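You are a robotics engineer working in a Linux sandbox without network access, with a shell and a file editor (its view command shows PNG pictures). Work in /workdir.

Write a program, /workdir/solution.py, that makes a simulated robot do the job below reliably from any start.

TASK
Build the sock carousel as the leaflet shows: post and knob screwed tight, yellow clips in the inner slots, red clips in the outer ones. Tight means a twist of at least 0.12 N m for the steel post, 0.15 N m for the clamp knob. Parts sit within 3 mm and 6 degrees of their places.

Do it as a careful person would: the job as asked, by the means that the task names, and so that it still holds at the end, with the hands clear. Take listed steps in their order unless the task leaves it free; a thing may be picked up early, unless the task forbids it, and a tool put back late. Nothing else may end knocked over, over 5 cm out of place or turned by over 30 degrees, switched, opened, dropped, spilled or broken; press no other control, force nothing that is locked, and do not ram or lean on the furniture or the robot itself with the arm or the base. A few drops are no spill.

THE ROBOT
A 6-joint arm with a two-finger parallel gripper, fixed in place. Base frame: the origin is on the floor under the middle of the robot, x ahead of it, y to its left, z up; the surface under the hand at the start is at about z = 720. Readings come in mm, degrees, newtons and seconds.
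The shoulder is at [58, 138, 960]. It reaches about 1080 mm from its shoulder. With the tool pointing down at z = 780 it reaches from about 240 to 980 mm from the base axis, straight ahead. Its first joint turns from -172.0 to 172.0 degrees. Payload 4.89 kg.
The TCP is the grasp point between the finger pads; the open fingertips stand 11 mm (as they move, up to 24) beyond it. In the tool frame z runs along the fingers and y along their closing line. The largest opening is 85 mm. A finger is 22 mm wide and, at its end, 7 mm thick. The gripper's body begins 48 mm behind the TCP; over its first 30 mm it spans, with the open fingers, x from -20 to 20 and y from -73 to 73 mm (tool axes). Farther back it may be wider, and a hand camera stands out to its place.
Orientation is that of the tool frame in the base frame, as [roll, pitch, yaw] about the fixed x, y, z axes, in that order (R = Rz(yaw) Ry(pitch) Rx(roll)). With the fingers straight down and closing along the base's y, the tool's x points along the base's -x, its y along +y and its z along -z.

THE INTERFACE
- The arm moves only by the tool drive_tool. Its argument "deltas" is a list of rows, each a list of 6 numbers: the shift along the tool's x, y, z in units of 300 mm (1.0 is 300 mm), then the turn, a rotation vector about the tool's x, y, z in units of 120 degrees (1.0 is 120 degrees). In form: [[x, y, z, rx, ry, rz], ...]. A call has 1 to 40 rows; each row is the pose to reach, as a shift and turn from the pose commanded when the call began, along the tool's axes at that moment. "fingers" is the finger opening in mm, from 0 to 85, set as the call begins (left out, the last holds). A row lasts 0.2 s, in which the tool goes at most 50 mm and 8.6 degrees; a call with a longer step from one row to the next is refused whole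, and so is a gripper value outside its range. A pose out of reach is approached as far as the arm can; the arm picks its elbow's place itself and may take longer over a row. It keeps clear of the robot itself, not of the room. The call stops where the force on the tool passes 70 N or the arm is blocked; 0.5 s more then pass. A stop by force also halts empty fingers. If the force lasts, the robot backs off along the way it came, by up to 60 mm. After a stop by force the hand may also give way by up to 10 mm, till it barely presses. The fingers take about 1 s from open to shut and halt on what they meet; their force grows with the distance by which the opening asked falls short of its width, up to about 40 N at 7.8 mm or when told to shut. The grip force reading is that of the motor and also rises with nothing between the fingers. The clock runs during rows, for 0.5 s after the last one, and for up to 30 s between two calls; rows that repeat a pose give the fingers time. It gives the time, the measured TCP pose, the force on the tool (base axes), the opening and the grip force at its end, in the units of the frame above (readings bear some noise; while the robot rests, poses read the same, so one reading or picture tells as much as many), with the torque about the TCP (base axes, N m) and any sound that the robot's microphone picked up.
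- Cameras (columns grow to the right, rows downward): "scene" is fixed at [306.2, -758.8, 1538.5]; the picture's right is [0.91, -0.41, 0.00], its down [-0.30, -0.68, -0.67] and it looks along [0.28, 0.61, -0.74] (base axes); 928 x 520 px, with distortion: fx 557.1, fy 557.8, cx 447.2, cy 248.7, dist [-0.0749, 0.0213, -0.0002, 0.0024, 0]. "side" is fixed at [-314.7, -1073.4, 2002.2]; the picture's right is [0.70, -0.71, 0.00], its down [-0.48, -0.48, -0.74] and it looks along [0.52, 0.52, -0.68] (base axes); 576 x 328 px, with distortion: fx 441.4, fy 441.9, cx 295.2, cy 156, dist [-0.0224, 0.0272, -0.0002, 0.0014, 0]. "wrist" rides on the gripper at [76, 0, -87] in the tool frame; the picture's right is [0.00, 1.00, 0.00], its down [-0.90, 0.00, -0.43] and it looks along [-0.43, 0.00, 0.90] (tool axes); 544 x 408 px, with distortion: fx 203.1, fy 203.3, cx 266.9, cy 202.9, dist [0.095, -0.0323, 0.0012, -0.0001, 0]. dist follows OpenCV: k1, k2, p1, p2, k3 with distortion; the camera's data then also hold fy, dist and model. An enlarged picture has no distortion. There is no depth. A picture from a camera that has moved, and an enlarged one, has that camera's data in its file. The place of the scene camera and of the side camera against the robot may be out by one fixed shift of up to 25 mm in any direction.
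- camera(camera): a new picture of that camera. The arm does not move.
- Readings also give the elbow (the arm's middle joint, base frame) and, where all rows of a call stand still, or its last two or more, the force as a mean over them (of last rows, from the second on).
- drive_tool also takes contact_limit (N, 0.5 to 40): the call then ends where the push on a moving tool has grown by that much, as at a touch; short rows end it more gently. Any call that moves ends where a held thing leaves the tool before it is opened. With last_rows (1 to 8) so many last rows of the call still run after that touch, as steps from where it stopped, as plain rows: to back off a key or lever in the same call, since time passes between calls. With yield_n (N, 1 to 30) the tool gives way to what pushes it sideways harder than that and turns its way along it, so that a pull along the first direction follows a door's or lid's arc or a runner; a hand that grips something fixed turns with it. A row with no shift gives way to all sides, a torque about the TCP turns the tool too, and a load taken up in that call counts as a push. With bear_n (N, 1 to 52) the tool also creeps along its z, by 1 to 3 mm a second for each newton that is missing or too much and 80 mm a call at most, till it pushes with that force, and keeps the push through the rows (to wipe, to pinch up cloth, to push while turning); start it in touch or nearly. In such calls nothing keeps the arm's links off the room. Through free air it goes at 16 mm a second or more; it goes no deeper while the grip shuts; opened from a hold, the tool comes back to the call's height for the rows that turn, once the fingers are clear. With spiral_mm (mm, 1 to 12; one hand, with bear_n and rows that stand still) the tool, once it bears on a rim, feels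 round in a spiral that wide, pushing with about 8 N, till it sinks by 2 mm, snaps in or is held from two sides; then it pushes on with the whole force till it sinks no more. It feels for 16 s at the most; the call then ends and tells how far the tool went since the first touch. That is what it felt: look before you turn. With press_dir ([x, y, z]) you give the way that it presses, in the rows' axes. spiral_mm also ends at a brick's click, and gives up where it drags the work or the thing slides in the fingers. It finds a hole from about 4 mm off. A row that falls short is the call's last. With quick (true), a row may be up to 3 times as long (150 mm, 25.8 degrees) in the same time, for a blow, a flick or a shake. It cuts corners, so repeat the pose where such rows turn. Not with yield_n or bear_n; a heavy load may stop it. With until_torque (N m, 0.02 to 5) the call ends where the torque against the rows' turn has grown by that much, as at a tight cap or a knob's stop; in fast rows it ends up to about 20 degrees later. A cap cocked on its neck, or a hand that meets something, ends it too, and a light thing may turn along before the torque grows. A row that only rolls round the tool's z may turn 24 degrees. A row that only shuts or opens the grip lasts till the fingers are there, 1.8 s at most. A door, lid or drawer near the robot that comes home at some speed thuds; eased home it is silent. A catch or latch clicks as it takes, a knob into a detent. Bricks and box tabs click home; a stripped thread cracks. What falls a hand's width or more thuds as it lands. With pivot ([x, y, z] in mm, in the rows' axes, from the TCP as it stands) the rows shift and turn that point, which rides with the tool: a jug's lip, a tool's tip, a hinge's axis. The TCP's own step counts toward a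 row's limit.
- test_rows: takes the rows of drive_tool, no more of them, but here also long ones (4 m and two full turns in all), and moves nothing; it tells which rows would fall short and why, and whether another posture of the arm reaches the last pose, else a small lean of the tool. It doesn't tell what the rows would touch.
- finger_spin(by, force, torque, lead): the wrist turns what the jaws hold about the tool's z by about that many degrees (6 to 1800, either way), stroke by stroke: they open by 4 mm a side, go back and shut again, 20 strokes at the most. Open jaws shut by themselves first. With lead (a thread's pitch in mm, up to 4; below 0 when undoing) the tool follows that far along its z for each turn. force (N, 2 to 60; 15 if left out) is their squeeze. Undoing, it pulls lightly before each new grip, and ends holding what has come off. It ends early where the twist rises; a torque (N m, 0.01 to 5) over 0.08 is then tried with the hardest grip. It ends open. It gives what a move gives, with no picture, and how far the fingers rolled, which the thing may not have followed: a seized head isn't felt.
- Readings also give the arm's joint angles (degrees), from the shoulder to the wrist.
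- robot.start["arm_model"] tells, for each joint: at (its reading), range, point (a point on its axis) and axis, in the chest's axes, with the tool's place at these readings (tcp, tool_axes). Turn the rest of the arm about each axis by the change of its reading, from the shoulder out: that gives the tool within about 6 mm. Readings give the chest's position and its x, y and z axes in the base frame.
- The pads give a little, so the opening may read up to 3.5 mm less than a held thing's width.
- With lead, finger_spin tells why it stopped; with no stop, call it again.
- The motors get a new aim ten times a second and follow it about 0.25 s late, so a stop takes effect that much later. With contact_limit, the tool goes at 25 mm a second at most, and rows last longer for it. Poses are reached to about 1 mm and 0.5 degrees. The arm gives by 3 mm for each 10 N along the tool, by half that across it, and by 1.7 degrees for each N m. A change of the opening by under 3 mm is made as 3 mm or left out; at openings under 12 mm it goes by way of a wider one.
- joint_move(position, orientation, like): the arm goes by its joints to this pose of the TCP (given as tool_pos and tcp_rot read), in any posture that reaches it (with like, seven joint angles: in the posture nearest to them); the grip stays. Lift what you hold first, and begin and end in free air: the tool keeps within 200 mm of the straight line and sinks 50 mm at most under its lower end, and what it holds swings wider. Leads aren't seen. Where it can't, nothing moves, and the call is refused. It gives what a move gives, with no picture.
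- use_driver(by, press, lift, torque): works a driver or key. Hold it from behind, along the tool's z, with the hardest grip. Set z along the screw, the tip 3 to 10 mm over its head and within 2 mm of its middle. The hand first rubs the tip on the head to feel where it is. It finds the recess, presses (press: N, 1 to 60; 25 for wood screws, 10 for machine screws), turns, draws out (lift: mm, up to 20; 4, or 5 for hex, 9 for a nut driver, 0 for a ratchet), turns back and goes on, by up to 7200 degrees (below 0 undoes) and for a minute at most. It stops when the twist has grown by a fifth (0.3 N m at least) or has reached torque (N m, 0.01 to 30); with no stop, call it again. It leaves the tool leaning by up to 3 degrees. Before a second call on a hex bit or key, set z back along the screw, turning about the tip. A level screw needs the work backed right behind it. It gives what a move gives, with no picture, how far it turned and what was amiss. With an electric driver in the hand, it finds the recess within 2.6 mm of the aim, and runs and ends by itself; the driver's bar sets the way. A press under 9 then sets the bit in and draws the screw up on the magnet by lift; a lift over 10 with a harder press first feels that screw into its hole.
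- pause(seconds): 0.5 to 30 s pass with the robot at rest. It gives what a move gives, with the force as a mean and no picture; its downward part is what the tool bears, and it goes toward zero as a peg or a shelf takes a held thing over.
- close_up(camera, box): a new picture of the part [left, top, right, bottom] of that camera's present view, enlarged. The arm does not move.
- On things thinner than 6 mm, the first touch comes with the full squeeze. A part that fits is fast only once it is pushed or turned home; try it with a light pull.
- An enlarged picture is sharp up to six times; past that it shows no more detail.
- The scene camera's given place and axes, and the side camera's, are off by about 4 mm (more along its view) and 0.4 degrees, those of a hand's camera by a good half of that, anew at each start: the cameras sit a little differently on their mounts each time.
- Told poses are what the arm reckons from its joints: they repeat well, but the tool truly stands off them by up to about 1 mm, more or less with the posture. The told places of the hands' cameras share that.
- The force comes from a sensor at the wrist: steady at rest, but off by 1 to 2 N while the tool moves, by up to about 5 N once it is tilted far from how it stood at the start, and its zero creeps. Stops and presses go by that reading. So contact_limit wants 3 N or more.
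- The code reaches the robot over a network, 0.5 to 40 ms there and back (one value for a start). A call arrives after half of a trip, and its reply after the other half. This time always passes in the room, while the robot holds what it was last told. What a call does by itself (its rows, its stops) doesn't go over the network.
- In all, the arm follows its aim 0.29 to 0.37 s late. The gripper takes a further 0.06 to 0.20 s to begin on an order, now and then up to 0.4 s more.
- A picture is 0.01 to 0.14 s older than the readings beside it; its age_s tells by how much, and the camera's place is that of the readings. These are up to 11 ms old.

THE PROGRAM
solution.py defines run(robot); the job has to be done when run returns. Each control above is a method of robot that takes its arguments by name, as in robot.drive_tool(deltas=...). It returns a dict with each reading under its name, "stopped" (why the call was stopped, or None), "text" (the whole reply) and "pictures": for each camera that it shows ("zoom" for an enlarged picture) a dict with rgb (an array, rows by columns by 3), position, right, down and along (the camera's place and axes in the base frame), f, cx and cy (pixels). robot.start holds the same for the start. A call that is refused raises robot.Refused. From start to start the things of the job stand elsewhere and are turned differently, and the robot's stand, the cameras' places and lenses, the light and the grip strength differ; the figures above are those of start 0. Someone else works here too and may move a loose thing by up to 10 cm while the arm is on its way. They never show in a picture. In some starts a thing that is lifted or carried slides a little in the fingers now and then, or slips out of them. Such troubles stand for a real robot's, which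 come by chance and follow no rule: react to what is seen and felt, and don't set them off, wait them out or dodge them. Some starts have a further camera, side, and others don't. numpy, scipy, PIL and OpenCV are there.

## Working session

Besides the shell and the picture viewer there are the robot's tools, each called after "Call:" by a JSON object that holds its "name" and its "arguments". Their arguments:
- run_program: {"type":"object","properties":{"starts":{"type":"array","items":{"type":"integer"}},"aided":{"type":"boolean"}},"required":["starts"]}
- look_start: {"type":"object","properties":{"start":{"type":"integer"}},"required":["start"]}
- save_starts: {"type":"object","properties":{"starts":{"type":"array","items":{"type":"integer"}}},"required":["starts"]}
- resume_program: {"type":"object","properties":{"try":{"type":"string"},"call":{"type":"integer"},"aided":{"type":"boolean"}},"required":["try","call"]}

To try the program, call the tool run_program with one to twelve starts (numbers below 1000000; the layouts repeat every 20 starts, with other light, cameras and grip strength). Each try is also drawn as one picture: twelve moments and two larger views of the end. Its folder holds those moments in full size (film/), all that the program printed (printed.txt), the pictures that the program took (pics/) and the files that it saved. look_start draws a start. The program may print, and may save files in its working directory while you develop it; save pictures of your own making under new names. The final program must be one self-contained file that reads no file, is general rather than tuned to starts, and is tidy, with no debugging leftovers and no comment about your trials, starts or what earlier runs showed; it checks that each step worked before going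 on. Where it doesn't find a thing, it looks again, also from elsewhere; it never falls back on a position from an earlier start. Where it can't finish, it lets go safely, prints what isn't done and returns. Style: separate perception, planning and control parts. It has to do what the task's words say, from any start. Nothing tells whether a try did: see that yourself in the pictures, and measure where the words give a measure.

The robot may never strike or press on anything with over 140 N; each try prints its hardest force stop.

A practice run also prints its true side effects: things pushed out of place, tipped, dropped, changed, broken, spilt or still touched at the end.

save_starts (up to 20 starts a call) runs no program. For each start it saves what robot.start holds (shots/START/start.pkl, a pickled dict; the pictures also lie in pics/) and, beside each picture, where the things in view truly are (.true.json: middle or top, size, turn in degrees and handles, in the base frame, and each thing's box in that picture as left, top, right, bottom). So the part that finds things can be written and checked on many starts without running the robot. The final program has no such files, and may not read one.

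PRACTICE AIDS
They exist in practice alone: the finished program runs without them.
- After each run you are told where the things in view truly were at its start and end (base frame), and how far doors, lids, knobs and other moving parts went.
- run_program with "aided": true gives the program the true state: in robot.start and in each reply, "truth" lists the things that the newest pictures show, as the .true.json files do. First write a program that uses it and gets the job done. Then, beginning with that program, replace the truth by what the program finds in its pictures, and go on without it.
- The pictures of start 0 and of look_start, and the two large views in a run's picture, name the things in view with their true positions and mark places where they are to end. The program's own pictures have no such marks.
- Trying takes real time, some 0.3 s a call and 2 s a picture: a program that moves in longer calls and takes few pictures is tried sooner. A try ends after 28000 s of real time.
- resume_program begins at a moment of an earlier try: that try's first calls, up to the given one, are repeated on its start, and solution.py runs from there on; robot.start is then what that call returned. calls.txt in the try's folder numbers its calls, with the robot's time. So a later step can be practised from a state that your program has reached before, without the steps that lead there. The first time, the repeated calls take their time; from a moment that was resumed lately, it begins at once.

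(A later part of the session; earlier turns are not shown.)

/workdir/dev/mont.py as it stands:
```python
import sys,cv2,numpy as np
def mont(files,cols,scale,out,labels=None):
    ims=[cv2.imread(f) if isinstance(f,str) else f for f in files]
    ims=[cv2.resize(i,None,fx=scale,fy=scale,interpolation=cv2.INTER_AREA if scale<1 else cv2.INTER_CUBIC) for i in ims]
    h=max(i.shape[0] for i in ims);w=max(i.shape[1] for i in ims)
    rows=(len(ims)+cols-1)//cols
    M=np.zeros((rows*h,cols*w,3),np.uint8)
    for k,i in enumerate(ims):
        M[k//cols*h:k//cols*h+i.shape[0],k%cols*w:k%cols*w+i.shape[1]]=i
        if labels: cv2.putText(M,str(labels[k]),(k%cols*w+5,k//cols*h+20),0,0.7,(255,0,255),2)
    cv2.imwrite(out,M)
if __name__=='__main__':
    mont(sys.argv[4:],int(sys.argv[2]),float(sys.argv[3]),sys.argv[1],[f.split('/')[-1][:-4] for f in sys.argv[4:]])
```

```bash
cd /workdir && cat src/e_control* src/f_scout*
```

```text
# ======================================================================================
# Control
# ======================================================================================
class Trouble(Exception):
    """Something did not go as planned, and the table has to be looked over again."""


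class Hand:
    """Moves the tool, works the fingers and takes pictures."""
    ROW_SHIFT, ROW_TURN, ROW_ROLL, MOST_ROWS = 46.0, 8.2, 23.0, 40

    def __init__(self, robot, lens):
        self.robot, self.lens = robot, lens
        self.read(robot.start)
        self.camera = robot.start["pictures"]["wrist"]

    def read(self, reply):
        self.tool = Pose(reply["tool_pos"], Rotation.from_euler("xyz", reply["tcp_rot"], degrees=True).as_matrix())
        self.gap, self.force, self.torque = reply["finger_gap"], np.array(reply["ft_force"]), np.array(reply["torque"])
        self.stopped = reply["stopped"]

    def send(self, rows, **options):
        """Rows of shifts in mm and turns in degrees; tells whether they all ran."""
        deltas = (np.array(rows, float) / (300, 300, 300, 120, 120, 120)).tolist()
        try:
            self.read(self.robot.drive_tool(deltas=deltas, **options))
        except self.robot.Refused as refusal:
            raise Trouble(f"a move was refused ({refusal})") from None
        return not self.stopped

    def follow(self, poses, **options):
        """One row for each pose, in as many calls as it takes."""
        while poses:
            steps, poses = [self.tool.inv() @ pose for pose in poses[:self.MOST_ROWS]], poses[self.MOST_ROWS:]
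            if not self.send([np.concatenate([step.p, rotation_vector(step.R)]) for step in steps], **options):
                return False
        return True

    def along(self, legs, pace=1.0, **options):
        """Follows closely spaced poses in rows as long as is allowed, and eases into the last."""
        poses, last = [], self.tool
        for leg in legs:
            for pose, following in zip(leg, leg[1:] + [None]):
                if following is None or max(np.divide(last.apart(following), (self.ROW_SHIFT, self.ROW_TURN))) > pace:
                    poses.append(pose)
                    last = pose
        if not poses:
            return True
        return self.follow(poses[:-1] + [([self.tool] + poses)[-2].towards(last, 0.75), last, last], **options)

    def line(self, goal, step, start=None):
        start = start or self.tool
        count = int(max(np.divide(start.apart(goal), (step, 6.0)))) + 1
        return [start.towards(goal, share) for share in np.linspace(0, 1, count + 1)[1:]]

    def move(self, *goals, step=30.0, **options):
        """Straight to each goal in turn; tells whether nothing stopped it."""
        poses = []
        for goal in goals:
            poses += self.line(goal, step, poses[-1] if poses else None)
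        return self.follow(poses + poses[-1:], **options)

    def set_fingers(self, opening):
        self.send([np.zeros(6)], fingers=float(np.clip(opening, 0, 85)))
        return self.gap

    def roll(self, angle, advance=0.0, step=ROW_ROLL, **options):
        """Turns about the tool's z while going along it; tells whether nothing stopped it."""
        count = int(np.ceil(abs(angle) / step))
        return self.send(np.outer(np.arange(1, count + 1) / count, (0, 0, advance, 0, 0, angle)), **options)

    def feel_in(self, direction, width, force):
        """Presses along a direction and feels round for a hole."""
        self.send(np.zeros((2, 6)), bear_n=force, spiral_mm=width, press_dir=(self.tool.R.T @ direction).tolist())

    def wide_view(self):
        height, width = self.camera["rgb"].shape[:2]
        return self.view_box(self.camera["cx"], 0.285 * height, 0.285 * width)

    def view(self, points, margin=12.0):
        """An enlarged picture that takes in the points and a margin round them."""
        height, width = self.camera["rgb"].shape[:2]
        seen = (self.tool @ HAND_CAMERA).inv()(points)
        depth = np.maximum(seen[:, 2:], 30)
        rays = np.clip(seen[:, :2] / depth, -1.5, 1.5)
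        square = np.minimum((rays ** 2).sum(1, keepdims=True), 2)
        bulge = 1 + self.camera["dist"][0] * square + self.camera["dist"][1] * square ** 2
        pixels = rays * bulge * self.camera["f"] + (self.camera["cx"], self.camera["cy"])
        spare = margin * self.camera["f"] / depth
        low = np.clip((pixels - spare).min(0), 0, (width, height))
        high = np.clip((pixels + spare).max(0), 0, (width, height))
        return self.view_box(*(low + high) / 2, max((high - low) * (1, width / height)) / 2)

    def view_box(self, column, row, half_width):
        size = np.array(self.camera["rgb"].shape[1::-1])
        half = np.clip(half_width / size[0], 1 / 10, 1 / 2.2) * size
        middle = np.clip((column, row), half, size - half)
        corners = np.concatenate([middle - half, middle + half]).astype(int).tolist()
        return View(self.robot.close_up(camera="wrist", box=corners)["pictures"]["zoom"], self.lens, self.tool, self.gap)


class Mover:
    """Takes the hand, and what it holds, round the things on the table."""

    def __init__(self, hand, world):
        self.hand, self.world = hand, world
        self.held = self.grip = self.in_hand = None

    @property
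    def held_pose(self):
        return self.hand.tool @ self.in_hand

    @property
    def load(self):
        return self.in_hand(self.held.shape.cloud[::3]) if self.held else None

    def travel(self, goal, opening=None):
        options = {} if opening is None or self.held else {"fingers": float(opening)}
        legs = self.world.obstacles().way(self.hand.tool, goal, max([self.hand.gap, *options.values()]), self.load)
        if legs is None:
            raise Trouble("there is no clear way")
        self.hand.along(legs, **options)
        self.check_hold()
        if max(self.hand.tool.apart(goal)) > 6:
            raise Trouble(f"the hand did not get there ({self.hand.stopped})")

    def holds(self):
        """Whether something is in the fingers, by their opening."""
        if self.held and self.hand.stopped:
            self.hand.set_fingers(0)
        if self.held and self.hand.gap < max(self.grip.width - 5, 0.55 * self.grip.width):
            self.held = None
        return self.held is not None

    def check_hold(self):
        thing = self.held
        if thing and not self.holds():
            raise Trouble(f"the {thing.shape.name} has left the fingers")

    def take(self, thing, grip, tool):
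        """Goes in from the hovering pose and shuts the fingers on a thing."""
        self.hand.move(tool, step=10, contact_limit=6)
        if self.hand.tool.apart(tool)[0] > 3 or abs(self.hand.set_fingers(0) - grip.width) > 3:
            self.hand.set_fingers(grip.width + 12)
            self.back_off()
            self.world.shunned.append((thing.shape, grip))
            raise Trouble(f"the fingers did not get hold of the {thing.shape.name}")
        self.held, self.grip, self.in_hand = thing, grip, grip.tool.inv()

    def let_go(self):
        self.held = None
        self.hand.set_fingers(self.grip.width + 12)
        self.back_off()

    def back_off(self, distance=HOVER):
        self.hand.move(self.hand.tool @ Pose(-distance * Z))

    def withdraw(self):
        """Lowers what is still held onto what lies under it, lets go, and raises the hand."""
        if self.held:
            self.hand.move(self.hand.tool.shifted((self.world.level - self.hand.tool.p[2]) * Z), step=5, contact_limit=4)
            self.let_go()
        self.hand.move(self.world.obstacles().above(self.hand.tool, self.world.level + 340))

    def view_held(self):
        return self.hand.view(self.held_pose(self.held.shape.corners))

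    def view(self, points=None, margin=12.0):
        """A picture of the points, or a wide one, with the thing in hand left out."""
        view = self.hand.wide_view() if points is None else self.hand.view(points, margin)
        if self.held:
            view.screen_off(self.held.shape, self.held_pose)
        return view


# ======================================================================================
# Looking: where the hand camera goes, and what is made of its pictures
# ======================================================================================
class Scout:
    """Keeps the world's picture of the table up to date."""
    ROUND = [(570, 0, (28, -8, -44)), (695, -8, (-58, -34, -10, 14, 38)), (830, -20, (26, 2, -22, -46))]
    OTHER_ROUND = [(790, -20, (-58, -34, -10, 14, 38)), (520, 0, (46, 10, -26, -62))]

    def __init__(self, mover):
        self.mover, self.hand, self.world = mover, mover.hand, mover.world
        self.lens = self.hand.lens

    def tour(self, arcs):
        """Wide pictures from above: each arc is a radius, a lean and the bearings of its stops."""
        views = []
        for radius, lean, turn in ((radius, lean, turn) for radius, lean, turns in arcs for turn in turns):
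            tool = Pose(radius * heading(turn) + (self.world.level + 370) * Z, pointing_down(turn) @ rotation(lean * Y))
            if self.world.obstacles().clearance(tool, 85, self.mover.load) > ROOM:
                self.mover.travel(tool, 85)
                views.append(self.mover.view())
        return views

    def first_survey(self):
        views = self.tour(self.ROUND)
        self.lens.balance(views)
        self.take_stock(views, usual=True)
        self.calibrate()
        self.world.things = [thing for thing in self.world.things if thing.shape not in PARTS]
        if not self.take_stock(views, usual=True):
            self.survey(views)
        if not self.world.all(FOOT):
            raise Trouble("the foot is not in view")

    def survey(self, views=None):
        """Looks the whole table over, and once more from elsewhere if something is missing."""
        views = views or self.tour(self.ROUND)
        if not self.take_stock(views):
            self.take_stock(views + self.tour(self.OTHER_ROUND))

    def take_stock(self, views, usual=False):
        """Finds everything anew, in its usual attitude or in any; tells whether nothing is missing."""
        world, plan = self.world, Plan(views, self.world.level, (760, -100), 760)
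        world.table = plan.table() if world.table is None else world.table
        if world.table is None:
            raise Trouble("the table is not in view")
        allowed = plan.within(world.table, 8) & (np.linalg.norm(plan.grid - world.reach.base[:2], axis=2) < 1170)
        leaflet = plan.leaflet(world.table)
        leaflets = world.all(LEAFLET) if leaflet is None else [Thing(LEAFLET, leaflet)]
        for thing in leaflets:
            allowed &= ~plan.covered([Thing(LEAFLET_SHADE, thing.pose)])
        complete = self.find_carousel(plan, allowed)
        found = world.carousel() + leaflets
        for shape, count in FIXTURES.items():
            seen = detect(plan, shape, shape.rests, allowed, count, found, 0.15, former=world.all(shape))
            found += [Thing(shape, thing.pose) for thing in (seen if len(seen) == count else world.all(shape) or seen)]
        found += [thing for thing in world.loose() if self.is_still_there(thing, views)]
        held = [self.mover.held] if self.mover.held else []
        for shape, count in PARTS.items():
            count -= sum(thing.shape is shape for thing in found + held)
            rests = shape.rests[:1 + (shape is ARM)] if usual else shape.rests
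            seen = ([] if count < 1 else detect_post(plan, allowed, found, world.doubted, not usual) if shape is POST
                    else detect(plan, shape, rests, allowed, count, found, 0.55, world.doubted))
            found += [Thing(shape, thing.pose) for thing in seen]
            complete &= len(seen) >= count
        world.things = found
        return complete

    def is_still_there(self, thing, views):
        """Measures a loose thing again; what no view shows is taken to be where it was."""
        fit = fit_loose(thing, views_of(views, thing.look, thing.pose))
        if fit.support > 0.55:
            thing.pose = fit.pose
        return fit.support > 0.55 or fit.seen < 30

    def find_carousel(self, plan, allowed):
        """Finds the foot, moves what is built on it along, and leaves that out of the plan."""
        world = self.world
        seen = detect(plan, FOOT, FOOT.rests, allowed, 1, least=0.3)
        if seen and not world.all(FOOT):
            world.things.append(Thing(FOOT, upright(seen[0].pose.p)))
            world.things[-1].fitted = True
        elif seen:
            self.follow_foot(seen[0], 3.0)
            self.find_turn(plan.views)
        for view, thing in itertools.product(plan.views, world.carousel()[1:]):
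            view.screen_off(thing.shape, thing.pose)
        plan.maps.clear()
        return bool(seen)

    def follow_foot(self, fit, tolerance):
        """Shifts the carousel to where the foot is seen, if that is farther off than the tolerance."""
        shift = (fit.pose.p - self.world.all(FOOT)[0].pose.p) * (1, 1, 0)
        if np.linalg.norm(shift) > tolerance:
            self.world.move_carousel(Pose(shift))

    def find_turn(self, views):
        """Finds how the hub and what it carries are turned on the post; tells whether that went well."""
        hubs, arms = self.world.all(HUB, fitted=True), self.world.all(ARM, fitted=True)
        if not hubs:
            return True
        hub = hubs[0].pose
        shape = Shape("arms", "white", [(hub.inv() @ arm.pose)(solid) for arm in arms for solid in ARM.solids[:6]]
                      ) if arms else HUB
        best = None
        for turn in sorted(np.arange(-180, 180, 9) if 0 < len(arms) < 5 else np.arange(-36, 36, 9), key=abs):
            guess = hub.turned(turn * Z)
            fit = Fit(shape, guess, views_of(views, shape, guess), (2, 2, 1, 0.5, 0.5, 8), upright(hub.p), reach=12)
            best = fit if best is None or fit.support > best.support else best
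            if best.support > 0.75:
                break
        if best.support > 0.4:
            turn = Pose().turned(wrap(best.pose.yaw - hub.yaw) * Z, about=hub.p)
            self.world.move_carousel(turn)
        return best.support > 0.4

    def find_carousel_again(self):
        """Measures the carousel from above, after it has been moved or turned."""
        foot = self.world.all(FOOT)[0]
        self.look_at(foot.pose(100 * Z), 330)
        self.sight_foot(self.mover.view(foot.pose(FOOT.corners), 20), 0.0)
        if self.world.all(HUB, fitted=True) and not self.find_turn([self.mover.view()]):
            raise Trouble("the arms are not seen")

    def look_at(self, point, distance, yaws=None):
        tool = self.world.viewpoint(point, distance, self.hand.tool, self.hand.gap, yaws, load=self.mover.load)
        if tool is None:
            raise Trouble("there is no place to look from")
        self.mover.travel(tool)

    def calibrate(self):
        """Learns how the camera sits on the hand, from views of the hub from several sides."""
        for hub in self.world.all(HUB):
            outward, views = bearing(hub.middle), []
            for yaw, lean in ((0, -22), (0, 20), (85, 0), (-95, 0)):
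                tool = self.world.viewpoint(hub.middle, 175, self.hand.tool, 85, [outward + yaw], (lean, lean - 15))
                if tool is not None:
                    self.mover.travel(tool)
                    views.append(self.hand.view(hub.pose(HUB.corners), 20))
            if len(views) > 2:
                guess = hub.pose.shifted((self.world.level - hub.cloud[:, 2].min()) * Z)
                fit = Fit(HUB, guess, views, (8, 8, 2.5, 0.2, 0.2, 8), reach=6, calibrate=True)
                if min(edges.matched.mean() if len(edges.offset) else 0 for edges in fit.found) > 0.6:
                    self.lens.correction = self.lens.correction @ fit.mount
                    self.world.level += (fit.middle - guess(HUB.centre))[2]
                    return

    def view_loose(self, thing):
        view = self.mover.view(thing.marks, 10 + 0.2 * thing.look.radius)
        view.blockers = self.world.blockers(thing, view.told.p)
        return view

    def sight(self, thing, must_see=True):
        """Measures a loose thing from where the hand is, and from the side too if its attitude is in doubt."""
        here, views = self.hand.tool, [self.view_loose(thing)]
        fit = fit_loose(thing, views)
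        if (fit.support < 0.8 or thing.shape is ARM) and (aside := self.world.side_step(here, self.hand.gap)):
            self.hand.move(aside)
            fit = fit_anyhow(fit, [self.view_loose(thing)] + views, self.world.level)
            self.hand.move(here)
        if fit.support > 0.55 and fit.seen > 40:
            thing.pose = fit.pose
        elif must_see or fit.seen > 100:
            self.world.things.remove(thing)
            self.world.doubted.append(thing)
            raise Trouble(f"the {thing.shape.name} is not where it was")

    def sight_all(self, things):
        """Takes a close look at those of some loose things that are not under the carousel."""
        for thing in things:
            if not self.world.obstacles(thing).overhang(thing.cloud):
                self.look_at(thing.marks.mean(0), 220)
                self.sight(thing, must_see=False)

    def sight_in_hand(self, view=None, floor=-np.inf):
        """Measures how the thing in hand lies between the fingers, but for what is below the floor."""
        mover, view = self.mover, view or self.mover.view_held()
        fit = fit_held(mover.held.shape, mover.held_pose, view, floor)
        is_seen = fit.support > 0.5 and fit.seen > 20
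        if is_seen:
            mover.in_hand = view.tool.inv() @ fit.pose
        view.screen_off(mover.held.shape, mover.held_pose)
        return is_seen

    def sight_joint(self, bearer, marks):
        """Measures the part in hand and the one it goes onto in one picture."""
        held = self.mover.held.shape
        view = self.hand.view(np.vstack([self.mover.held_pose(held.corners), marks]), 8)
        if not self.sight_in_hand(view):
            raise Trouble(f"the {held.name} is not seen in the fingers")
        slack = {HUB: (1, 1, 0.5, 1, 1, 5), ARM: (1.5, 1.5, 0.7, 0.5, 0.5, 2)}.get(bearer.shape, (3, 3, 0.5, 0.2, 0.2, 0))
        fit = self.sight_fitted(view, bearer, slack, 0.65 if bearer.shape is HUB else 0.35)
        if fit is None or bearer.shape is HUB and abs(wrap(fit.pose.yaw - bearer.pose.yaw)) > 20:
            raise Trouble(f"the {bearer.shape.name} is not where it was")
        self.world.settle(bearer, fit.pose)

    def screen_carousel(self, view, thing):
        """Leaves out of a view whatever of the carousel stands higher than a thing."""
        for other in self.world.carousel():
            if other.top > thing.top + 5:
                view.screen_off(other.shape, other.pose, thing.top)

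    def sight_foot(self, view, tolerance=1.5):
        foot = self.world.all(FOOT)[0]
        self.screen_carousel(view, foot)
        fit = Fit(FOOT, foot.pose, [view], (6, 6, 0.7, 0.2, 0.2, 0), reach=8)
        if fit.support < 0.35 or fit.seen < 40:
            raise Trouble("the foot is not where it was")
        self.follow_foot(fit, tolerance)

    def sight_handle(self):
        """Measures the part by which the carousel is carried."""
        handle = self.world.handle()
        view = self.mover.view(handle.marks, 16)
        fit = self.sight_fitted(view, handle, (4, 4, 0.7, 0.2, 0.2, 5 * bool(handle.shape.period)), 0.5)
        if fit is None:
            raise Trouble(f"the {handle.shape.name} is not where it was")
        self.world.move_carousel(Pose((fit.middle - handle.pose(fit.shape.centre)) * (1, 1, 0)))
        handle.pose = handle.pose.turned(wrap(fit.pose.yaw - handle.pose.yaw) * Z)

    def sight_fitted(self, view, thing, slack, least=0.35):
        """Measures a part of the carousel."""
        shape, floor = thing.shape, -np.inf
        if shape is POST:
            covered = self.world.all(HUB, fitted=True)
            shape, floor = POST_TOP, covered[0].pose.p[2] + 34 if covered else floor
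        elif shape is ARM or shape in CLIP_SLOTS:
            floor = thing.pose.p[2] - (11 if shape is ARM else 0.5)
        self.screen_carousel(view, thing)
        fit = Fit(shape, thing.pose, [view], slack, upright(thing.pose.p, thing.pose.yaw), 4, floor)
        if fit.support < least + 0.2:
            turns = np.arange(-2, 3) * shape.period / 5 if shape in (HUB, KNOB) else [0]
            fit = best_fit([fit] + [Fit(shape, thing.pose.turned(turn * Z), [view], np.multiply(slack, 2), fit.anchor,
                                        10, floor) for turn in turns])
        return fit if fit.support > least and fit.seen > 12 else None

    def sits(self, thing, view):
        """The fit of a part that is seen in its place on the carousel, or None; an arm may droop from its peg."""
        view.screen, is_arm = None, thing.shape is ARM
        fit = self.sight_fitted(view, thing, (2, 2, 2, 2, 2 + 2 * is_arm, 3 * bool(thing.shape.period)))
        point = thing.look.centre * (not is_arm)
        return fit if fit is not None and np.linalg.norm(fit.pose(point) - thing.pose(point)) < 5.5 else None

    def confirm(self, thing):
        """Looks at a part on the carousel, from elsewhere too if need be; gives its fit or None."""
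        for turn in (None, 70, -140):
            if turn is not None:
                yaws = bearing(-self.hand.tool.R[:, 0]) + turn + np.array([0, 40, -40, 180, 140, -140])
                self.look_at(thing.marks.mean(0), 170, yaws)
            if (fit := self.sits(thing, self.hand.view(thing.marks))) is not None:
                return fit
        return None

    def inspect(self):
        """Looks the finished carousel over from above; gives the clips that are not in their places."""
        doubtful = [thing for thing in self.world.carousel() if thing.shape in CLIP_SLOTS]
        middle = self.world.all(FOOT)[0].pose(COVER_SEAT * Z)
        for turn in (0, 110):
            if doubtful:
                self.look_at(middle, 310, bearing(-self.hand.tool.R[:, 0]) + turn * np.array([1, -1, 0.6, -0.6, 0]))
                view = self.hand.view(middle + np.insert(circle(CAROUSEL_RADIUS, 8), 2, 0, axis=1), 0)
                doubtful = [thing for thing in doubtful if self.sits(thing, view) is None]
        return [thing for thing in doubtful if self.confirm(thing) is None]
```

```bash
cd /workdir && cat src/g_job* && cat dev/harness.py dev/ed.py dev/lg.sh dev/lib.py exp/chaos1.py
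```

```text
# ======================================================================================
# The job
# ======================================================================================
Joint = collections.namedtuple("Joint", "bearer rise thread play aside push")
Joint.__doc__ = """How a part goes in: on what, how deep, how much of that is thread, how far short it may come to
rest, how far to one side it waits while its place is looked at, and the force that ends the push."""
JOINTS = {POST: Joint(FOOT, 12, 5, 8, 35, 5), HUB: Joint(POST, 64, 0, 3, 38, 8), ARM: Joint(HUB, 26, 0, 3.5, 20, 4),
          COVER: Joint(POST, 22, 0, 3.5, 36, 6), KNOB: Joint(COVER, 12, 7.5, 10, 25, 5),
          YELLOW_CLIP: Joint(ARM, 64, 0, 3, 14, 5), RED_CLIP: Joint(ARM, 64, 0, 3, 14, 5)}
TIGHT = {POST: 0.32, KNOB: 0.29}        # N m
STROKE = 162.0                          # the last joint turns from minus to plus this angle


class Job:
    """The steps of the leaflet, each checked before the next."""
    MOST_IN_A_ROW, MOST_TROUBLES = 7, 30

    def __init__(self, robot):
        self.hand, self.world = Hand(robot, Lens()), World(Reach(robot.start))
        self.mover = Mover(self.hand, self.world)
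        self.scout = Scout(self.mover)
        self.tight, self.inspected = set(), False

    def steps_left(self):
        """What is still to be done, as names and calls."""
        steps = [] if self.world.all(FOOT) else [("find the parts", self.scout.first_survey)]
        for shape, count in PARTS.items():
            missing = count - len(self.world.all(shape, fitted=True))
            steps += missing * [(f"fit the {shape.name}", functools.partial(self.fit_part, shape))]
            if shape in (POST, KNOB) and shape not in self.tight:
                steps.append((f"screw the {shape.name} tight", functools.partial(self.screw, shape)))
        return steps + ([] if self.inspected else [("check the carousel", self.inspect)])

    def work(self):
        """Takes the steps in turn; after a trouble it looks the table over and tries again."""
        in_a_row = troubles = 0
        while self.steps_left() and in_a_row < self.MOST_IN_A_ROW and troubles < self.MOST_TROUBLES:
            try:
                if in_a_row and self.world.all(FOOT):
                    self.recover(in_a_row)
                self.steps_left()[0][1]()
                in_a_row = 0
            except Trouble as trouble:
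                in_a_row, troubles = in_a_row + 1, troubles + 1
                print(f"Trying again, since {trouble}.")

    def recover(self, in_a_row):
        """Finds everything anew; a part that is not on the table may be in its place after all."""
        if self.mover.holds() and in_a_row > 1:
            self.put_down()
        self.scout.survey()
        shape = next((shape for shape in PARTS if len(self.world.all(shape, fitted=True)) < PARTS[shape]), None)
        if shape and not self.mover.held and (in_a_row > 2 or len(self.world.all(shape)) < PARTS[shape]):
            places = {tuple(goal.p.round()): goal for goal in self.goals(shape)}
            for goal in places.values():
                self.accept(shape, goal)

    def inspect(self):
        amiss = self.scout.inspect()
        for thing in amiss:
            self.world.things.remove(thing)
        if amiss:
            raise Trouble(f"a {amiss[0].shape.name} is no longer in its place")
        self.inspected = True

    def finish(self):
        """Leaves the hand empty and clear of everything, and tells how the job stands."""
        with contextlib.suppress(Trouble):
            if self.mover.holds():
                self.put_down()
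        with contextlib.suppress(Trouble):
            self.mover.withdraw()
        left = collections.Counter(name for name, _ in self.steps_left())
        print("Not done: " + ", ".join(f"{name} ({count})" for name, count in left.items()) if left
              else "The carousel is built.")

    # ---------------------------------------------------------------- fitting one part
    def goals(self, shape):
        """The poses in which a part can go onto the carousel as it stands."""
        world = self.world
        if shape is ARM:
            goals = [world.all(HUB, fitted=True)[0].pose @ pocket for pocket in POCKETS]
        elif shape in CLIP_SLOTS:
            goals = [arm.pose @ upright(CLIP_SLOTS[shape] * X, turn)
                     for arm in world.all(ARM, fitted=True) for turn in (0, 180)]
        else:
            bearer = (world.all(POST, fitted=True) or world.all(FOOT))[0]
            axis = bearer.pose(bearer.shape.corners[:, 2].max() * Z) * (1, 1, 0)
            height = world.level + {POST: POST_SEAT, HUB: HUB_SEAT, COVER: COVER_SEAT, KNOB: KNOB_SEAT}[shape]
            ahead = world.reach.roll(Pose(axis + height * Z, pointing_down(0)))
            goals = [upright(axis + height * Z, ahead + yaw) for yaw in range(0, 360, shape.period or 15)]
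        taken = [thing.pose.p for thing in world.all(shape, fitted=True)]
        return [goal for goal in goals if all(np.linalg.norm(goal.p - p) > 11 for p in taken)]

    def fit_part(self, shape):
        world = self.world
        if shape is POST and not self.mover.held:
            self.make_room([])
            for thing in world.all(COVER) + world.all(KNOB):
                if world.is_overshadowed(thing) and self.pick_up(thing):
                    self.put_down(world.spare_pose(thing, self.mover.in_hand, self.mover.grip.width))
        for _ in range(5):
            route = None if self.mover.held else self.fetch(shape)
            if route and not route.final:
                self.put_down(route.goal)
            elif self.seat(shape):
                return
            else:
                self.put_down()
        raise Trouble(f"the {shape.name} can't be gripped the right way")

    def fetch(self, shape):
        """Picks up a loose part by a grip that suits its next stop; looks closer or makes room if there is none."""
        foot = self.world.all(FOOT)[0]
        loose = sorted(self.world.all(shape, fitted=False), key=lambda thing: np.linalg.norm(thing.middle - foot.middle))
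        for remedy in (None, self.scout.sight_all, self.make_room):
            if remedy:
                remedy(loose)
            for thing in loose:
                if route := self.pick_up(thing):
                    return route
        raise Trouble(f"no {shape.name} can be picked up")

    def pick_up(self, thing):
        """Gives the route for which the thing is now held, or None if there is none."""
        world, mover = self.world, self.mover
        for _ in range(4):
            route, planned = world.route(thing, self.goals(thing.shape), JOINTS[thing.shape].rise), thing.pose
            if route is None:
                break
            mover.travel(planned @ route.grip.tool @ Pose(-HOVER * Z), route.opening)
            self.scout.sight(thing)
            tool = thing.pose @ route.grip.tool
            if (max(tool.apart(planned @ route.grip.tool)) < 7
                    and world.obstacles(thing).clearance(tool, route.opening) > 0):
                mover.take(thing, route.grip, tool)
                world.things.remove(thing)
                if thing.shape is POST:
                    world.doubted.append(Thing(POST, thing.pose))
                self.hand.move(self.hand.tool.shifted(LIFT * Z), step=20)
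                mover.check_hold()
                self.scout.sight_in_hand()
                return route
        return None

    def put_down(self, planned=None):
        """Sets the thing in hand down as planned or, failing that, as its grip allows."""
        hand, mover, world, thing = self.hand, self.mover, self.world, self.mover.held
        pose = planned and world.fitting([planned], mover.in_hand, mover.grip.width, 0)
        if pose is None:
            world.shunned.append((thing.shape, mover.grip))
            pose = world.spare_pose(thing, mover.in_hand, mover.grip.width)
        if pose is None:
            raise Trouble(f"there is no place to set the {thing.shape.name} down")
        mover.travel(pose.shifted(40 * Z) @ mover.in_hand.inv())
        self.scout.sight_in_hand()
        hand.move(pose.shifted(12 * Z) @ mover.in_hand.inv())
        hand.move(pose.shifted(-2.5 * Z) @ mover.in_hand.inv(), step=2, contact_limit=3)
        mover.check_hold()
        thing.pose = mover.held_pose
        mover.let_go()
        world.things.append(thing)

    def seat(self, shape):
        """Puts the part in hand into its place, lets go and checks it; False if its grip does not allow that."""
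        for attempt in range(4):
            goal = self.line_up(shape)
            if goal is None:
                return False
            if self.insert(shape, goal, feel=attempt > 0 or shape.is_round):
                self.mover.let_go()
                if not self.accept(shape, goal):
                    raise Trouble(f"the {shape.name} is not seen in its place")
                return True
        raise Trouble(f"the {shape.name} does not go in")

    def line_up(self, shape):
        """Holds the part beside its place and measures both in one picture; gives its goal as it is seen."""
        world, mover, joint, goal = self.world, self.mover, JOINTS[shape], None
        for _ in range(3):
            believed = mover.in_hand
            goal = world.fitting(self.goals(shape), believed, mover.grip.width, joint.rise)
            if goal is None:
                break
            bearer = min(world.all(joint.bearer, fitted=True), key=lambda thing: np.linalg.norm(thing.middle - goal.p))
            mouth = goal((joint.rise + shape.corners[:, 2].min()) * Z)
            marks = bearer.cloud[np.linalg.norm(bearer.cloud - mouth, axis=1) < 35]
            marks = bearer.marks if shape is POST else marks
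            above = goal @ Pose((joint.rise + 24) * Z) @ believed.inv()
            mover.travel(world.waiting_pose(above, joint.aside, marks, shape, believed, self.hand.gap))
            self.scout.sight_joint(bearer, marks)
            goal = min(self.goals(shape), key=lambda other: sum(other.apart(goal)))
            if max(believed.apart(mover.in_hand)) < 5:
                break
        return goal

    def insert(self, shape, goal, feel):
        """Pushes the part in, or draws it back if it does not go; tells whether the hand is done with it."""
        hand, mover, joint, axis = self.hand, self.mover, JOINTS[shape], goal.R[:, 2]

        def tool_at(height):
            return goal @ Pose(height * Z) @ mover.in_hand.inv()

        def short():
            return (mover.held_pose.p - goal.p) @ axis

        hand.move(tool_at(joint.rise + 14), tool_at(joint.rise + 9), step=15)
        if mover.holds():
            hand.move(tool_at(joint.rise + 6), tool_at(-2), step=5, contact_limit=joint.push)
        if mover.holds() and joint.play < short() < joint.rise - 5:
            hand.move(hand.tool.shifted(-(short() + 3) * axis), step=3, contact_limit=10, yield_n=2)
        elif mover.holds() and joint.play < short() < joint.rise + 5 and feel:
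            hand.feel_in(-axis, 3, 9)
        if not mover.holds():
            return True
        is_in = short() < joint.play
        if is_in and shape is ARM and self.scout.sight_in_hand(floor=goal.p[2] - 9):
            is_in = short() < joint.play + 1.5 and np.linalg.norm((mover.held_pose.p - goal.p)[:2]) < 3
        if not is_in:
            hand.move(hand.tool.shifted((joint.rise + 24 - short()) * axis), step=15)
        return is_in or not mover.holds()

    def accept(self, shape, goal):
        """Takes a part as fitted if it is seen at its goal; tells whether it is."""
        thing = Thing(shape, goal.shifted(JOINTS[shape].thread * Z))
        self.world.things.append(thing)
        try:
            fit = self.scout.confirm(thing)
        finally:
            self.world.things.remove(thing)
        if fit is not None:
            thing.fitted, thing.pose = True, upright(goal.p, fit.pose.yaw) if shape is ARM else thing.pose
            self.world.things.append(thing)
            if shape is HUB:
                self.scout.find_turn([self.hand.view(thing.marks)])
        return fit is not None

    # ---------------------------------------------------------------- screwing
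    def screw(self, shape):
        """Runs the post or the knob down its thread, stroke by stroke, and tightens it."""
        hand, mover, reach = self.hand, self.mover, self.world.reach
        thing = self.world.all(shape, fitted=True)[0]
        width, height = (22, POST_LENGTH + PALM + 2) if shape is POST else (33, 3.5 + finger_tip(33))
        seat, opening = self.world.level + (POST_SEAT if shape is POST else KNOB_SEAT), width + 9
        tool = reach.rolled(Pose(thing.pose.p + height * Z, pointing_down(0)), -STROKE)
        mover.travel(tool.shifted(45 * Z), opening)
        hand.move(tool, step=5, contact_limit=4)
        for _ in range(14):
            if abs(hand.set_fingers(0) - width) > 3:
                break
            before, left = reach.roll(hand.tool), max(thing.pose.p[2] - seat, 0)
            sink = min(THREAD_LEAD * (STROKE - before) / 360, left)
            met = not hand.roll(STROKE - before, sink, 23 if left > 3.5 else 12, until_torque=0.13)
            sink *= (reach.roll(hand.tool) - before) / (STROKE - before)
            if met and left - sink > 3.5:
                hand.roll(-STROKE - reach.roll(hand.tool), -sink)
                continue
            thing.pose = thing.pose.shifted(-sink * Z)
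            hand.set_fingers(opening)
            if met and self.tighten(TIGHT[shape], opening):
                self.tight.add(shape)
                break
            hand.roll(-STROKE - reach.roll(hand.tool))
        hand.set_fingers(opening)
        mover.back_off()
        if shape not in self.tight:
            raise Trouble(f"the {shape.name} does not come tight")
        thing.pose.p[2] = seat
        if shape is KNOB:
            self.scout.find_carousel_again()

    def tighten(self, torque, opening):
        """A slow last turn from a fresh grip; tells whether the twist rose as it should and the thread holds."""
        hand = self.hand
        if self.world.reach.roll(hand.tool) > 90:
            hand.roll(-108)
        rest = hand.torque[2]
        hand.set_fingers(0)
        met = not hand.roll(70, step=2, until_torque=torque)
        is_tight = abs(hand.torque[2] - rest) > (0.09 if met else 0.22)
        hand.set_fingers(opening)
        return is_tight

    # ---------------------------------------------------------------- moving the carousel
    def make_room(self, wanted):
        """Carries the carousel to where it is out of the wanted things' way, if there is a better place."""
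        for _ in range(3):
            site, over = self.world.better_site(wanted) or (None, 0)
            route = None if site is None else self.world.carrying_route(site)
            if route is None:
                break
            self.carry(route, site, over)

    def carry(self, route, site, over):
        world, mover, hand, handle = self.world, self.mover, self.hand, self.world.handle()
        mover.travel(handle.pose @ route.grip.tool @ Pose(-HOVER * Z), route.opening)
        self.scout.sight_handle()
        laden = hand.force[2] - 8
        mover.take(handle, route.grip, handle.pose @ route.grip.tool)
        start, up, shift = hand.tool, (over + 14) * Z, (site - world.all(FOOT)[0].pose.p) * (1, 1, 0)
        if hand.move(start.shifted(up), step=4) and hand.force[2] < laden:
            hand.move(start.shifted(up + shift), step=10)
        if hand.force[2] < laden:
            hand.move(hand.tool.shifted((start.p - hand.tool.p) * Z - 10 * Z), step=3, contact_limit=12)
        world.move_carousel(Pose((hand.tool.p - start.p) * (1, 1, 0)))
        mover.let_go()
        self.scout.find_carousel_again()


def run(robot):
    job = Job(robot)
    try:
        job.work()
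    finally:
        job.finish()


# ---- dev harness (not in the final build)
import pickle, time, os, sys, builtins
np.set_printoptions(precision=2, suppress=True, linewidth=220)
SHAPES = {k: v for k, v in list(globals().items()) if isinstance(v, Shape)}
class Counting:
    def __init__(s, robot, n=0): s._r = robot; s.start = robot.start; s.Refused = robot.Refused; s.n = n; s.t = robot.start.get('time_s', 0); s.last = robot.start
    def __getattr__(s, k):
        f = getattr(s._r, k)
        def call(**kw):
            s.n += 1; r = f(**kw)
            if 'time_s' in r: s.t = r['time_s']; s.last = r
            if r.get('stopped'): print('   stop:', r['stopped'][:22] if 'as was asked' in r['stopped'] or 'amount asked' in r['stopped'] else r['stopped'][:200])
            for line in r.get('text', '').split('\n'):
                if any(w in line.lower() for w in ('sound', 'heard', 'thud', 'click', 'crack', 'microph')): print('SOUND', line[:120])
            return r
        return call
ROB = None
def print(*a, **k):
    with open('log.txt', 'a') as f: builtins.print('[%d %.0fs]' % (ROB.n, ROB.t), *a, **k, file=f)
    if str(a[0])[:4] in ('Tryi', 'Not ', 'The ', 'SOUN', 'CHAO'): builtins.print('[%d]' % ROB.n, *a, flush=True)
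def fp(p): return '%s yaw %.1f tilt %.1f' % (p.p.round(1), p.yaw, p.tilt)
_fit = Fit.__init__; FITS = []; COUNT = [0]
def _fit_init(self, shape, guess, *a, **k):
    _fit(self, shape, guess, *a, **k); self.guess = guess; COUNT[0] += 1
Fit.__init__ = _fit_init
def overlay(name, fits):
    v = fits[-1].views[-1]; im = np.clip(v.smooth, 0, 255).astype(np.uint8)[:, :, ::-1].copy()
    for f in fits:
        if f.views[-1] is v:
            e = f.found[-1]
            for p, m in zip(e.pixels, e.matched): cv2.circle(im, tuple(np.round(p * 16).astype(int)), 14, (255, 0, 0) if m else (255, 0, 255), -1, shift=4)
    cv2.imwrite('o%04d_%s.jpg' % (ROB.n, name), im)
def note(x, name, before, tries):
    d = before.inv() @ x.pose; c = x.shape.centre
    print('  ', name, x.shape.name, 'sup %.2f n%d' % (x.support, x.seen), 'shift', (x.pose(c) - before(c)).round(1), 'turn', (before.R @ rotation_vector(d.R)).round(1), 'tries', tries)
    FITS[:] = [y for y in FITS if y.views[-1] is x.views[-1]] + [x]
    overlay(name, FITS) if len(FITS) == 1 else overlay(FITS[0].label, FITS)
    x.label = name
QUIET = [0]
_held = fit_held
def fit_held(shape, guess, view, floor):
    COUNT[0] = 0; x = _held(shape, guess, view, floor); note(x, 'held', guess, COUNT[0]); return x
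_loose = fit_loose
_anyhow = fit_anyhow
def fit_anyhow(first, views, level):
    COUNT[0] = 0; x = _anyhow(first, views, level); FITS.clear(); note(x, 'anyhow', first.pose, COUNT[0]); overlay('anyside', [Fit(x.shape, x.pose, views[:1], (.1,) * 6, reach=1, floor=x.floor)]); return x
def fit_loose(thing, views):
    COUNT[0] = 0; x = _loose(thing, views)
    if not QUIET[0]: note(x, 'loose', thing.pose, COUNT[0])
    elif x.support < 0.6: print('   again', thing.shape.name, fp(thing.pose), 'sup %.2f n%d' % (x.support, x.seen))
    return x
_fitted = Scout.sight_fitted
def sight_fitted(self, view, thing, slack, least=0.35):
    COUNT[0] = 0; x = _fitted(self, view, thing, slack, least); note(x or _fitted(self, view, thing, slack, -1) or Fit(thing.look, thing.pose, [view], slack), 'fitted' if x else 'UNSEEN', thing.pose, COUNT[0]); return x
Scout.sight_fitted = sight_fitted
_turn = Scout.find_turn
def find_turn(self, views):
    h = self.world.all(HUB, fitted=True); y = h[0].pose.yaw if h else 0; r = _turn(self, views)
    if h: print('   find_turn', r, round(wrap(h[0].pose.yaw - y), 1))
    return r
Scout.find_turn = find_turn
_wait = World.waiting_pose
def wait(self, tool, aside, *a):
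    r = _wait(self, tool, aside, *a); d = r.p - tool.p
    if abs(np.linalg.norm(d) - aside) > 1: print('   WAIT shifted', d, 'lean %.0f' % (180 - r.tilt))
    return r
World.waiting_pose = wait
_roll = Hand.roll
def roll(self, angle, *a, **k):
    R = self.tool.R; r = _roll(self, angle, *a, **k)
    if 'until_torque' in k: print('   roll asked %.0f' % angle, 'off by %.1f' % wrap(rotation_vector(R.T @ self.tool.R)[2] - angle), 'ran' if r else 'MET after %.1f' % (rotation_vector(R.T @ self.tool.R)[2] % 360), 'T', self.torque, 'F', self.force)
    return r
Hand.roll = roll
_carry = Job.carry
def carry(self, route, site, over):
    print('   CARRY', self.world.all(FOOT)[0].pose.p, '->', site, 'over', round(over), self.world.handle().shape.name); _carry(self, route, site, over); print('   carried to', self.world.all(FOOT)[0].pose.p)
Job.carry = carry
_route = World.route
def route(self, thing, goals, rise):
    t = time.process_time(); r = _route(self, thing, goals, rise)
    if r is None: print('   route', thing.shape.name, fp(thing.pose), None, '%.1fs' % (time.process_time() - t))
    else:
        a, b = thing.pose @ r.grip.tool, r.goal @ r.grip.tool
        print('   route', thing.shape.name, fp(thing.pose), 'cost %.1f' % r.cost, 'at', r.grip.tool.p.round(), 'lean %.0f/%.0f j6 %.0f/%.0f' % (180 - a.tilt, 180 - b.tilt, self.reach.roll(a), self.reach.roll(b)), 'open', r.opening, '' if r.final else 'VIA ' + fp(r.goal), '%.1fs' % (time.process_time() - t))
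    return r
World.route = route
_move = Hand.move
def move(self, *goals, **k):
    r = _move(self, *goals, **k)
    if 'contact_limit' in k or os.environ.get('ALLMOVES'): print('   move err', self.tool.p - goals[-1].p, 'F', self.force, 'gap', self.gap)
    return r
Hand.move = move
_feel = Hand.feel_in
def feel(self, *a):
    p = self.tool.p; _feel(self, *a); print('   SPIRAL', self.tool.p - p, self.force, ROB.last['text'][:200].replace('\n', ' '))
Hand.feel_in = feel
_stock = Scout.take_stock
def stock(self, *a, **k):
    t = time.process_time(); old = list(self.world.things); QUIET[0] = 1; r = _stock(self, *a, **k); QUIET[0] = 0
    print('   stock', r, dict(collections.Counter(t.shape.name for t in self.world.loose())), '%.1fs' % (time.process_time() - t), 'level %.1f' % self.world.level)
    if any(t.shape in PARTS for t in old):
        for x in self.world.loose():
            if x not in old: print('     new', x.shape.name, fp(x.pose))
    return r
Scout.take_stock = stock
class Pk(pickle.Pickler):
    def persistent_id(s, o):
        if isinstance(o, Shape): return next(k for k, v in SHAPES.items() if v is o)
        if o is ROB: return 'ROB'
        if isinstance(o, type) and o.__name__ in globals() and globals()[o.__name__] is o: return 'cls:' + o.__name__
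class OldGrip:
    def __new__(c, *a): return Grip(a[0], *a[-2:])
class Un(pickle.Unpickler):
    def persistent_load(s, k): return ROB if k == 'ROB' else OldGrip if k == 'cls:Grip' else globals()[k[4:]] if k.startswith('cls:') else SHAPES[k]
JOB = [None]; _box = Hand.view_box
def view_box(self, *a):
    v = _box(self, *a); j = JOB[0]; nm = lambda s: next(k for k, x in SHAPES.items() if x is s); m = j.mover
    with open('snap.pkl', 'ab') as f: pickle.dump((ROB.n, self.tool.p, self.tool.R, self.gap, m.held and (nm(m.held.shape), m.in_hand.p, m.in_hand.R), [(nm(t.shape), t.pose.p, t.pose.R, t.fitted) for t in j.world.things]), f)
    return v
Hand.view_box = view_box
_next = Job.steps_left; SAVED = set(); LAST = [None]
def steps_left(self):
    JOB[0] = self
    if ROB.n not in SAVED:
        SAVED.add(ROB.n); self.hand.camera = {k: (v if k != 'rgb' else np.zeros(v.shape[:2] + (0,))) for k, v in self.hand.camera.items()}
        with open('ck%04d.pkl' % ROB.n, 'wb') as f: Pk(f).dump(self)
    r = _next(self)
    if r and (len(r) != LAST[0]): LAST[0] = len(r); print('STEP', r[0][0])
    if r and STOP and STOP in r[0][0]: return []
    return r
Job.steps_left = steps_left
_travel = Mover.travel; CHAOS = {}; RNG = [None]
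def travel(self, goal, opening=None):
    # dev only: drop the thing in hand on purpose, to practise the recovery
    if self.held and CHAOS.get(self.held.shape.name, [0, 0])[0] > 0:
        if RNG[0] is None: RNG[0] = np.random.default_rng(int(abs(self.hand.tool.p[0]) * 1000))
        c = CHAOS[self.held.shape.name]
        if RNG[0].random() < c[1]:
            c[0] -= 1
            legs = self.world.obstacles().way(self.hand.tool, goal, self.hand.gap, self.load); poses = sum(legs, [])
            k = int(RNG[0].random() * len(poses)) + 1; left = k; part = []
            for leg in legs:
                if left > 0: part.append(leg[:left]); left -= len(leg)
            self.hand.along(part); print('CHAOS drop', self.held.shape.name, 'share %.2f' % (k / len(poses)), 'at', self.held_pose.p.round())
            self.hand.set_fingers(self.grip.width + 6); self.hand.set_fingers(0); self.check_hold()
    return _travel(self, goal, opening)
Mover.travel = travel
_run = run
def run(robot):
    global ROB
    if RESUME:
        ROB = Counting(robot, int(RESUME[-8:-4])); job = Un(open(RESUME, 'rb')).load()
        JOB[0] = job
        if EXPERIMENT: EXPERIMENT(job)
        else: job.work(); job.finish()
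    else:
        ROB = Counting(robot); _run(ROB)
def sub(f,a,b,n=1):
    f='/workdir/src/'+[x for x in __import__('os').listdir('/workdir/src') if x.startswith(f)][0] if len(f)==1 else f
    s=open(f).read(); assert s.count(a)>=1,(f,a); open(f,'w').write(s.replace(a,b) if n==0 else s.replace(a,b,n))
def between(f,a,b,new):
    f='/workdir/src/'+[x for x in __import__('os').listdir('/workdir/src') if x.startswith(f)][0] if len(f)==1 else f
    s=open(f).read(); i=s.index(a); j=s.index(b,i) if b else len(s); open(f,'w').write(s[:i]+new+s[j:])
#!/bin/bash
# lg.sh run lo hi
awk -F'[][ ]' -v lo=$2 -v hi=$3 '$2>=lo && $2<=hi' /workdir/runs/$1*/log.txt | grep -v "stop: stopped in row" | sed -E 's/ +/ /g; s/^\[([0-9]+) [0-9]+s\]/\1/; s/\[ /[/g; s/ \]/]/g; s/ tries 1$//' | cut -c1-${4:-140}
import glob,sys,json,time,pickle
sys.path.insert(0,'/workdir/dev')
exec(''.join(open(f).read() for f in sorted(glob.glob('/workdir/src/*.py'))))
from cam import load
from mont import mont
np.set_printoptions(precision=2,suppress=True,linewidth=200)
def viewf(f,lens,gap=85):
    d=load(f); v=View(d,lens,Pose(),gap)
    # tool pose is not in the picture's data: put the hand far away unless known
    v.tool=Pose(v.told.p+[0,0,500],pointing_down(0)); return v
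def draw(view,edges_list,scale=2,crop=True):
    im=cv2.resize(np.clip(view.smooth,0,255).astype(np.uint8)[:,:,::-1],None,fx=scale,fy=scale,interpolation=cv2.INTER_CUBIC)
    P=[]
    for e in edges_list:
        for p,m in zip(e.pixels,e.matched):
            cv2.circle(im,tuple(np.round(((p+.5)*scale-.5)*16).astype(int)),int(10*scale),(255,0,0) if m else (255,0,255),-1,shift=4)
        P+=list(e.pixels)
    if crop and len(P):
        P=np.array(P);lo=np.maximum(P.min(0)*scale-25,0).astype(int);hi=(P.max(0)*scale+25).astype(int); im=im[lo[1]:hi[1],lo[0]:hi[0]]
    return im
def picfile(run,call):
    d=glob.glob(f'/workdir/runs/{run}*')[0]
    calls=[int(l.split()[0]) for l in open(d+'/calls.txt') if 'close_up' in l]
    fs=sorted(glob.glob(d+'/pics/*zoom.png'),key=lambda f:int(f.split('/')[-1].split('_')[0]))
    return dict(zip(calls[::-1],fs[::-1]))[call]
def viewc(run,call,lens,gap=85):
    v=viewf(picfile(run,call),lens,gap); v.tool=v.told@HAND_CAMERA.inv(); return v
SHAPES={k:v for k,v in list(globals().items()) if isinstance(v,Shape)}
class OldGrip:
    def __new__(c,*a): return Grip(a[0],*a[-2:])
class Un(pickle.Unpickler):
    def persistent_load(s,k): return None if k=='ROB' else OldGrip if k=='cls:Grip' else globals()[k[4:]] if k.startswith('cls:') else SHAPES[k]
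def ck(run,call=None):
    fs=sorted(glob.glob(glob.glob(f'/workdir/runs/{run}*')[0]+'/ck*.pkl'))
    fs=[f for f in fs if call is None or int(f[-8:-4])<=call]
    return Un(open(fs[-1],'rb')).load()
def snap(run,call):
    """the job as it stood at a picture, and that picture"""
    d=glob.glob(f'/workdir/runs/{run}*')[0]; job=ck(run,call); f=open(d+'/snap.pkl','rb')
    while True:
        n,p,R,gap,held,things=pickle.load(f)
        if n==call: break
    job.hand.tool,job.hand.gap=Pose(p,R),gap; job.world.things=[]
    for k,a,b,fitted in things: t=Thing(SHAPES[k],Pose(a,b)); t.fitted=fitted; job.world.things.append(t)
    job.mover.held=held and Thing(SHAPES[held[0]],Pose()); job.mover.in_hand=held and Pose(*held[1:])
    v=viewf(picfile(run,call),job.hand.lens,gap); v.tool=job.hand.tool
    return job,v
def survey_views(run,lo,hi):
    """job at the first picture in lo..hi and all the pictures in that range"""
    d=glob.glob(f'/workdir/runs/{run}*')[0]
    calls=[int(l.split()[0]) for l in open(d+'/calls.txt') if 'close_up' in l]; calls=[c for c in calls if lo<=c<=hi]
    job=snap(run,calls[0])[0]; views=[]
    for c in calls:
        v=snap(run,c)[1]; v.lens=job.hand.lens; views.append(v)
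    return job,views
CHAOS={'yellow clip':[1,0.3],'red clip':[1,0.3],'hub':[1,0.4],'cover':[1,0.4],'knob':[1,0.4]}
```

```bash
cd /workdir && cat exp/slip.py; ls runs | tail -12; cat runs/022*/log.txt | cut -c1-170 | head -70
```

```text
def EXPERIMENT(job):
    hand,mover,reach=job.hand,job.mover,job.world.reach
    P=lambda *a: builtins.print(*a,flush=True)
    def tighten(torque,opening):
        if reach.roll(hand.tool)>0: hand.roll(-reach.roll(hand.tool)-100)
        P('rest',hand.torque); hand.set_fingers(0); P('shut',hand.torque,hand.force,ROB.last['finger_force'],hand.gap)
        for k in range(6):
            hand.roll(5,step=2); P(k,hand.torque,hand.force)
        hand.set_fingers(opening); hand.set_fingers(0)
        for lim in (0.16,0.2,0.24,0.28):
            R=hand.tool.R; r=hand.roll(20,step=1,until_torque=lim); P(lim,r,rotation_vector(R.T@hand.tool.R)[2].round(1),hand.torque)
            hand.set_fingers(opening); hand.set_fingers(0)
        r=ROB.finger_spin(by=60,force=60,torque=0.3,lead=1.25); P(r['text'][:600]); hand.read(r)
        return True
    job.tighten=tighten
    job.screw(POST)
020_start55
020_start61
020_start67
021_start60
021_start63
021_start64
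021_start66
021_start68
021_start76
021_start77
021_start79
022_start64
[92 179s]    move err [-0.25  0.19  0.09] F [-0.9  1.   0.6] gap 30.8
[94 184s]    roll asked 324 off by 0.4 ran T [-0.06 -0.1   0.03] F [-0.4  1.4 -0.3]
[98 194s]    roll asked 324 off by -0.2 ran T [-0.09 -0.13  0.01] F [-1.   1.1  0.1]
[102 206s]    roll asked 324 off by 0.1 ran T [-0.13 -0.19  0.03] F [-0.4  3.7  0.1]
[106 219s]    roll asked 324 off by 0.2 ran T [-0.05 -0.08  0.01] F [-0.7  1.  -0.8]
[110 228s]    stop: stopped in row 14: the
[110 228s]    roll asked 324 off by 172.9 MET after 137.1 T [ 0.06 -0.13 -0.17] F [-0.3  0.7 -0.5]
[121 242s]    stop: stopped in row 5: the 
[121 242s]    roll asked 20 off by -15.9 MET after 4.1 T [-0.07 -0.15 -0.07] F [-1.1  1.   0.5]
[124 246s]    stop: stopped in row 3: the 
[124 246s]    roll asked 20 off by -19.2 MET after 0.8 T [-0.1  -0.1  -0.22] F [-0.6  0.8 -0.3]
[127 249s]    stop: stopped in row 3: the 
[127 249s]    roll asked 20 off by -18.7 MET after 1.3 T [-0.1  -0.06 -0.14] F [-0.4  0.7 -0.3]
[130 254s]    stop: stopped in row 4: the 
[130 254s]    roll asked 20 off by -17.3 MET after 2.7 T [-0.15 -0.08 -0.04] F [-0.5  1.   0.3]
```

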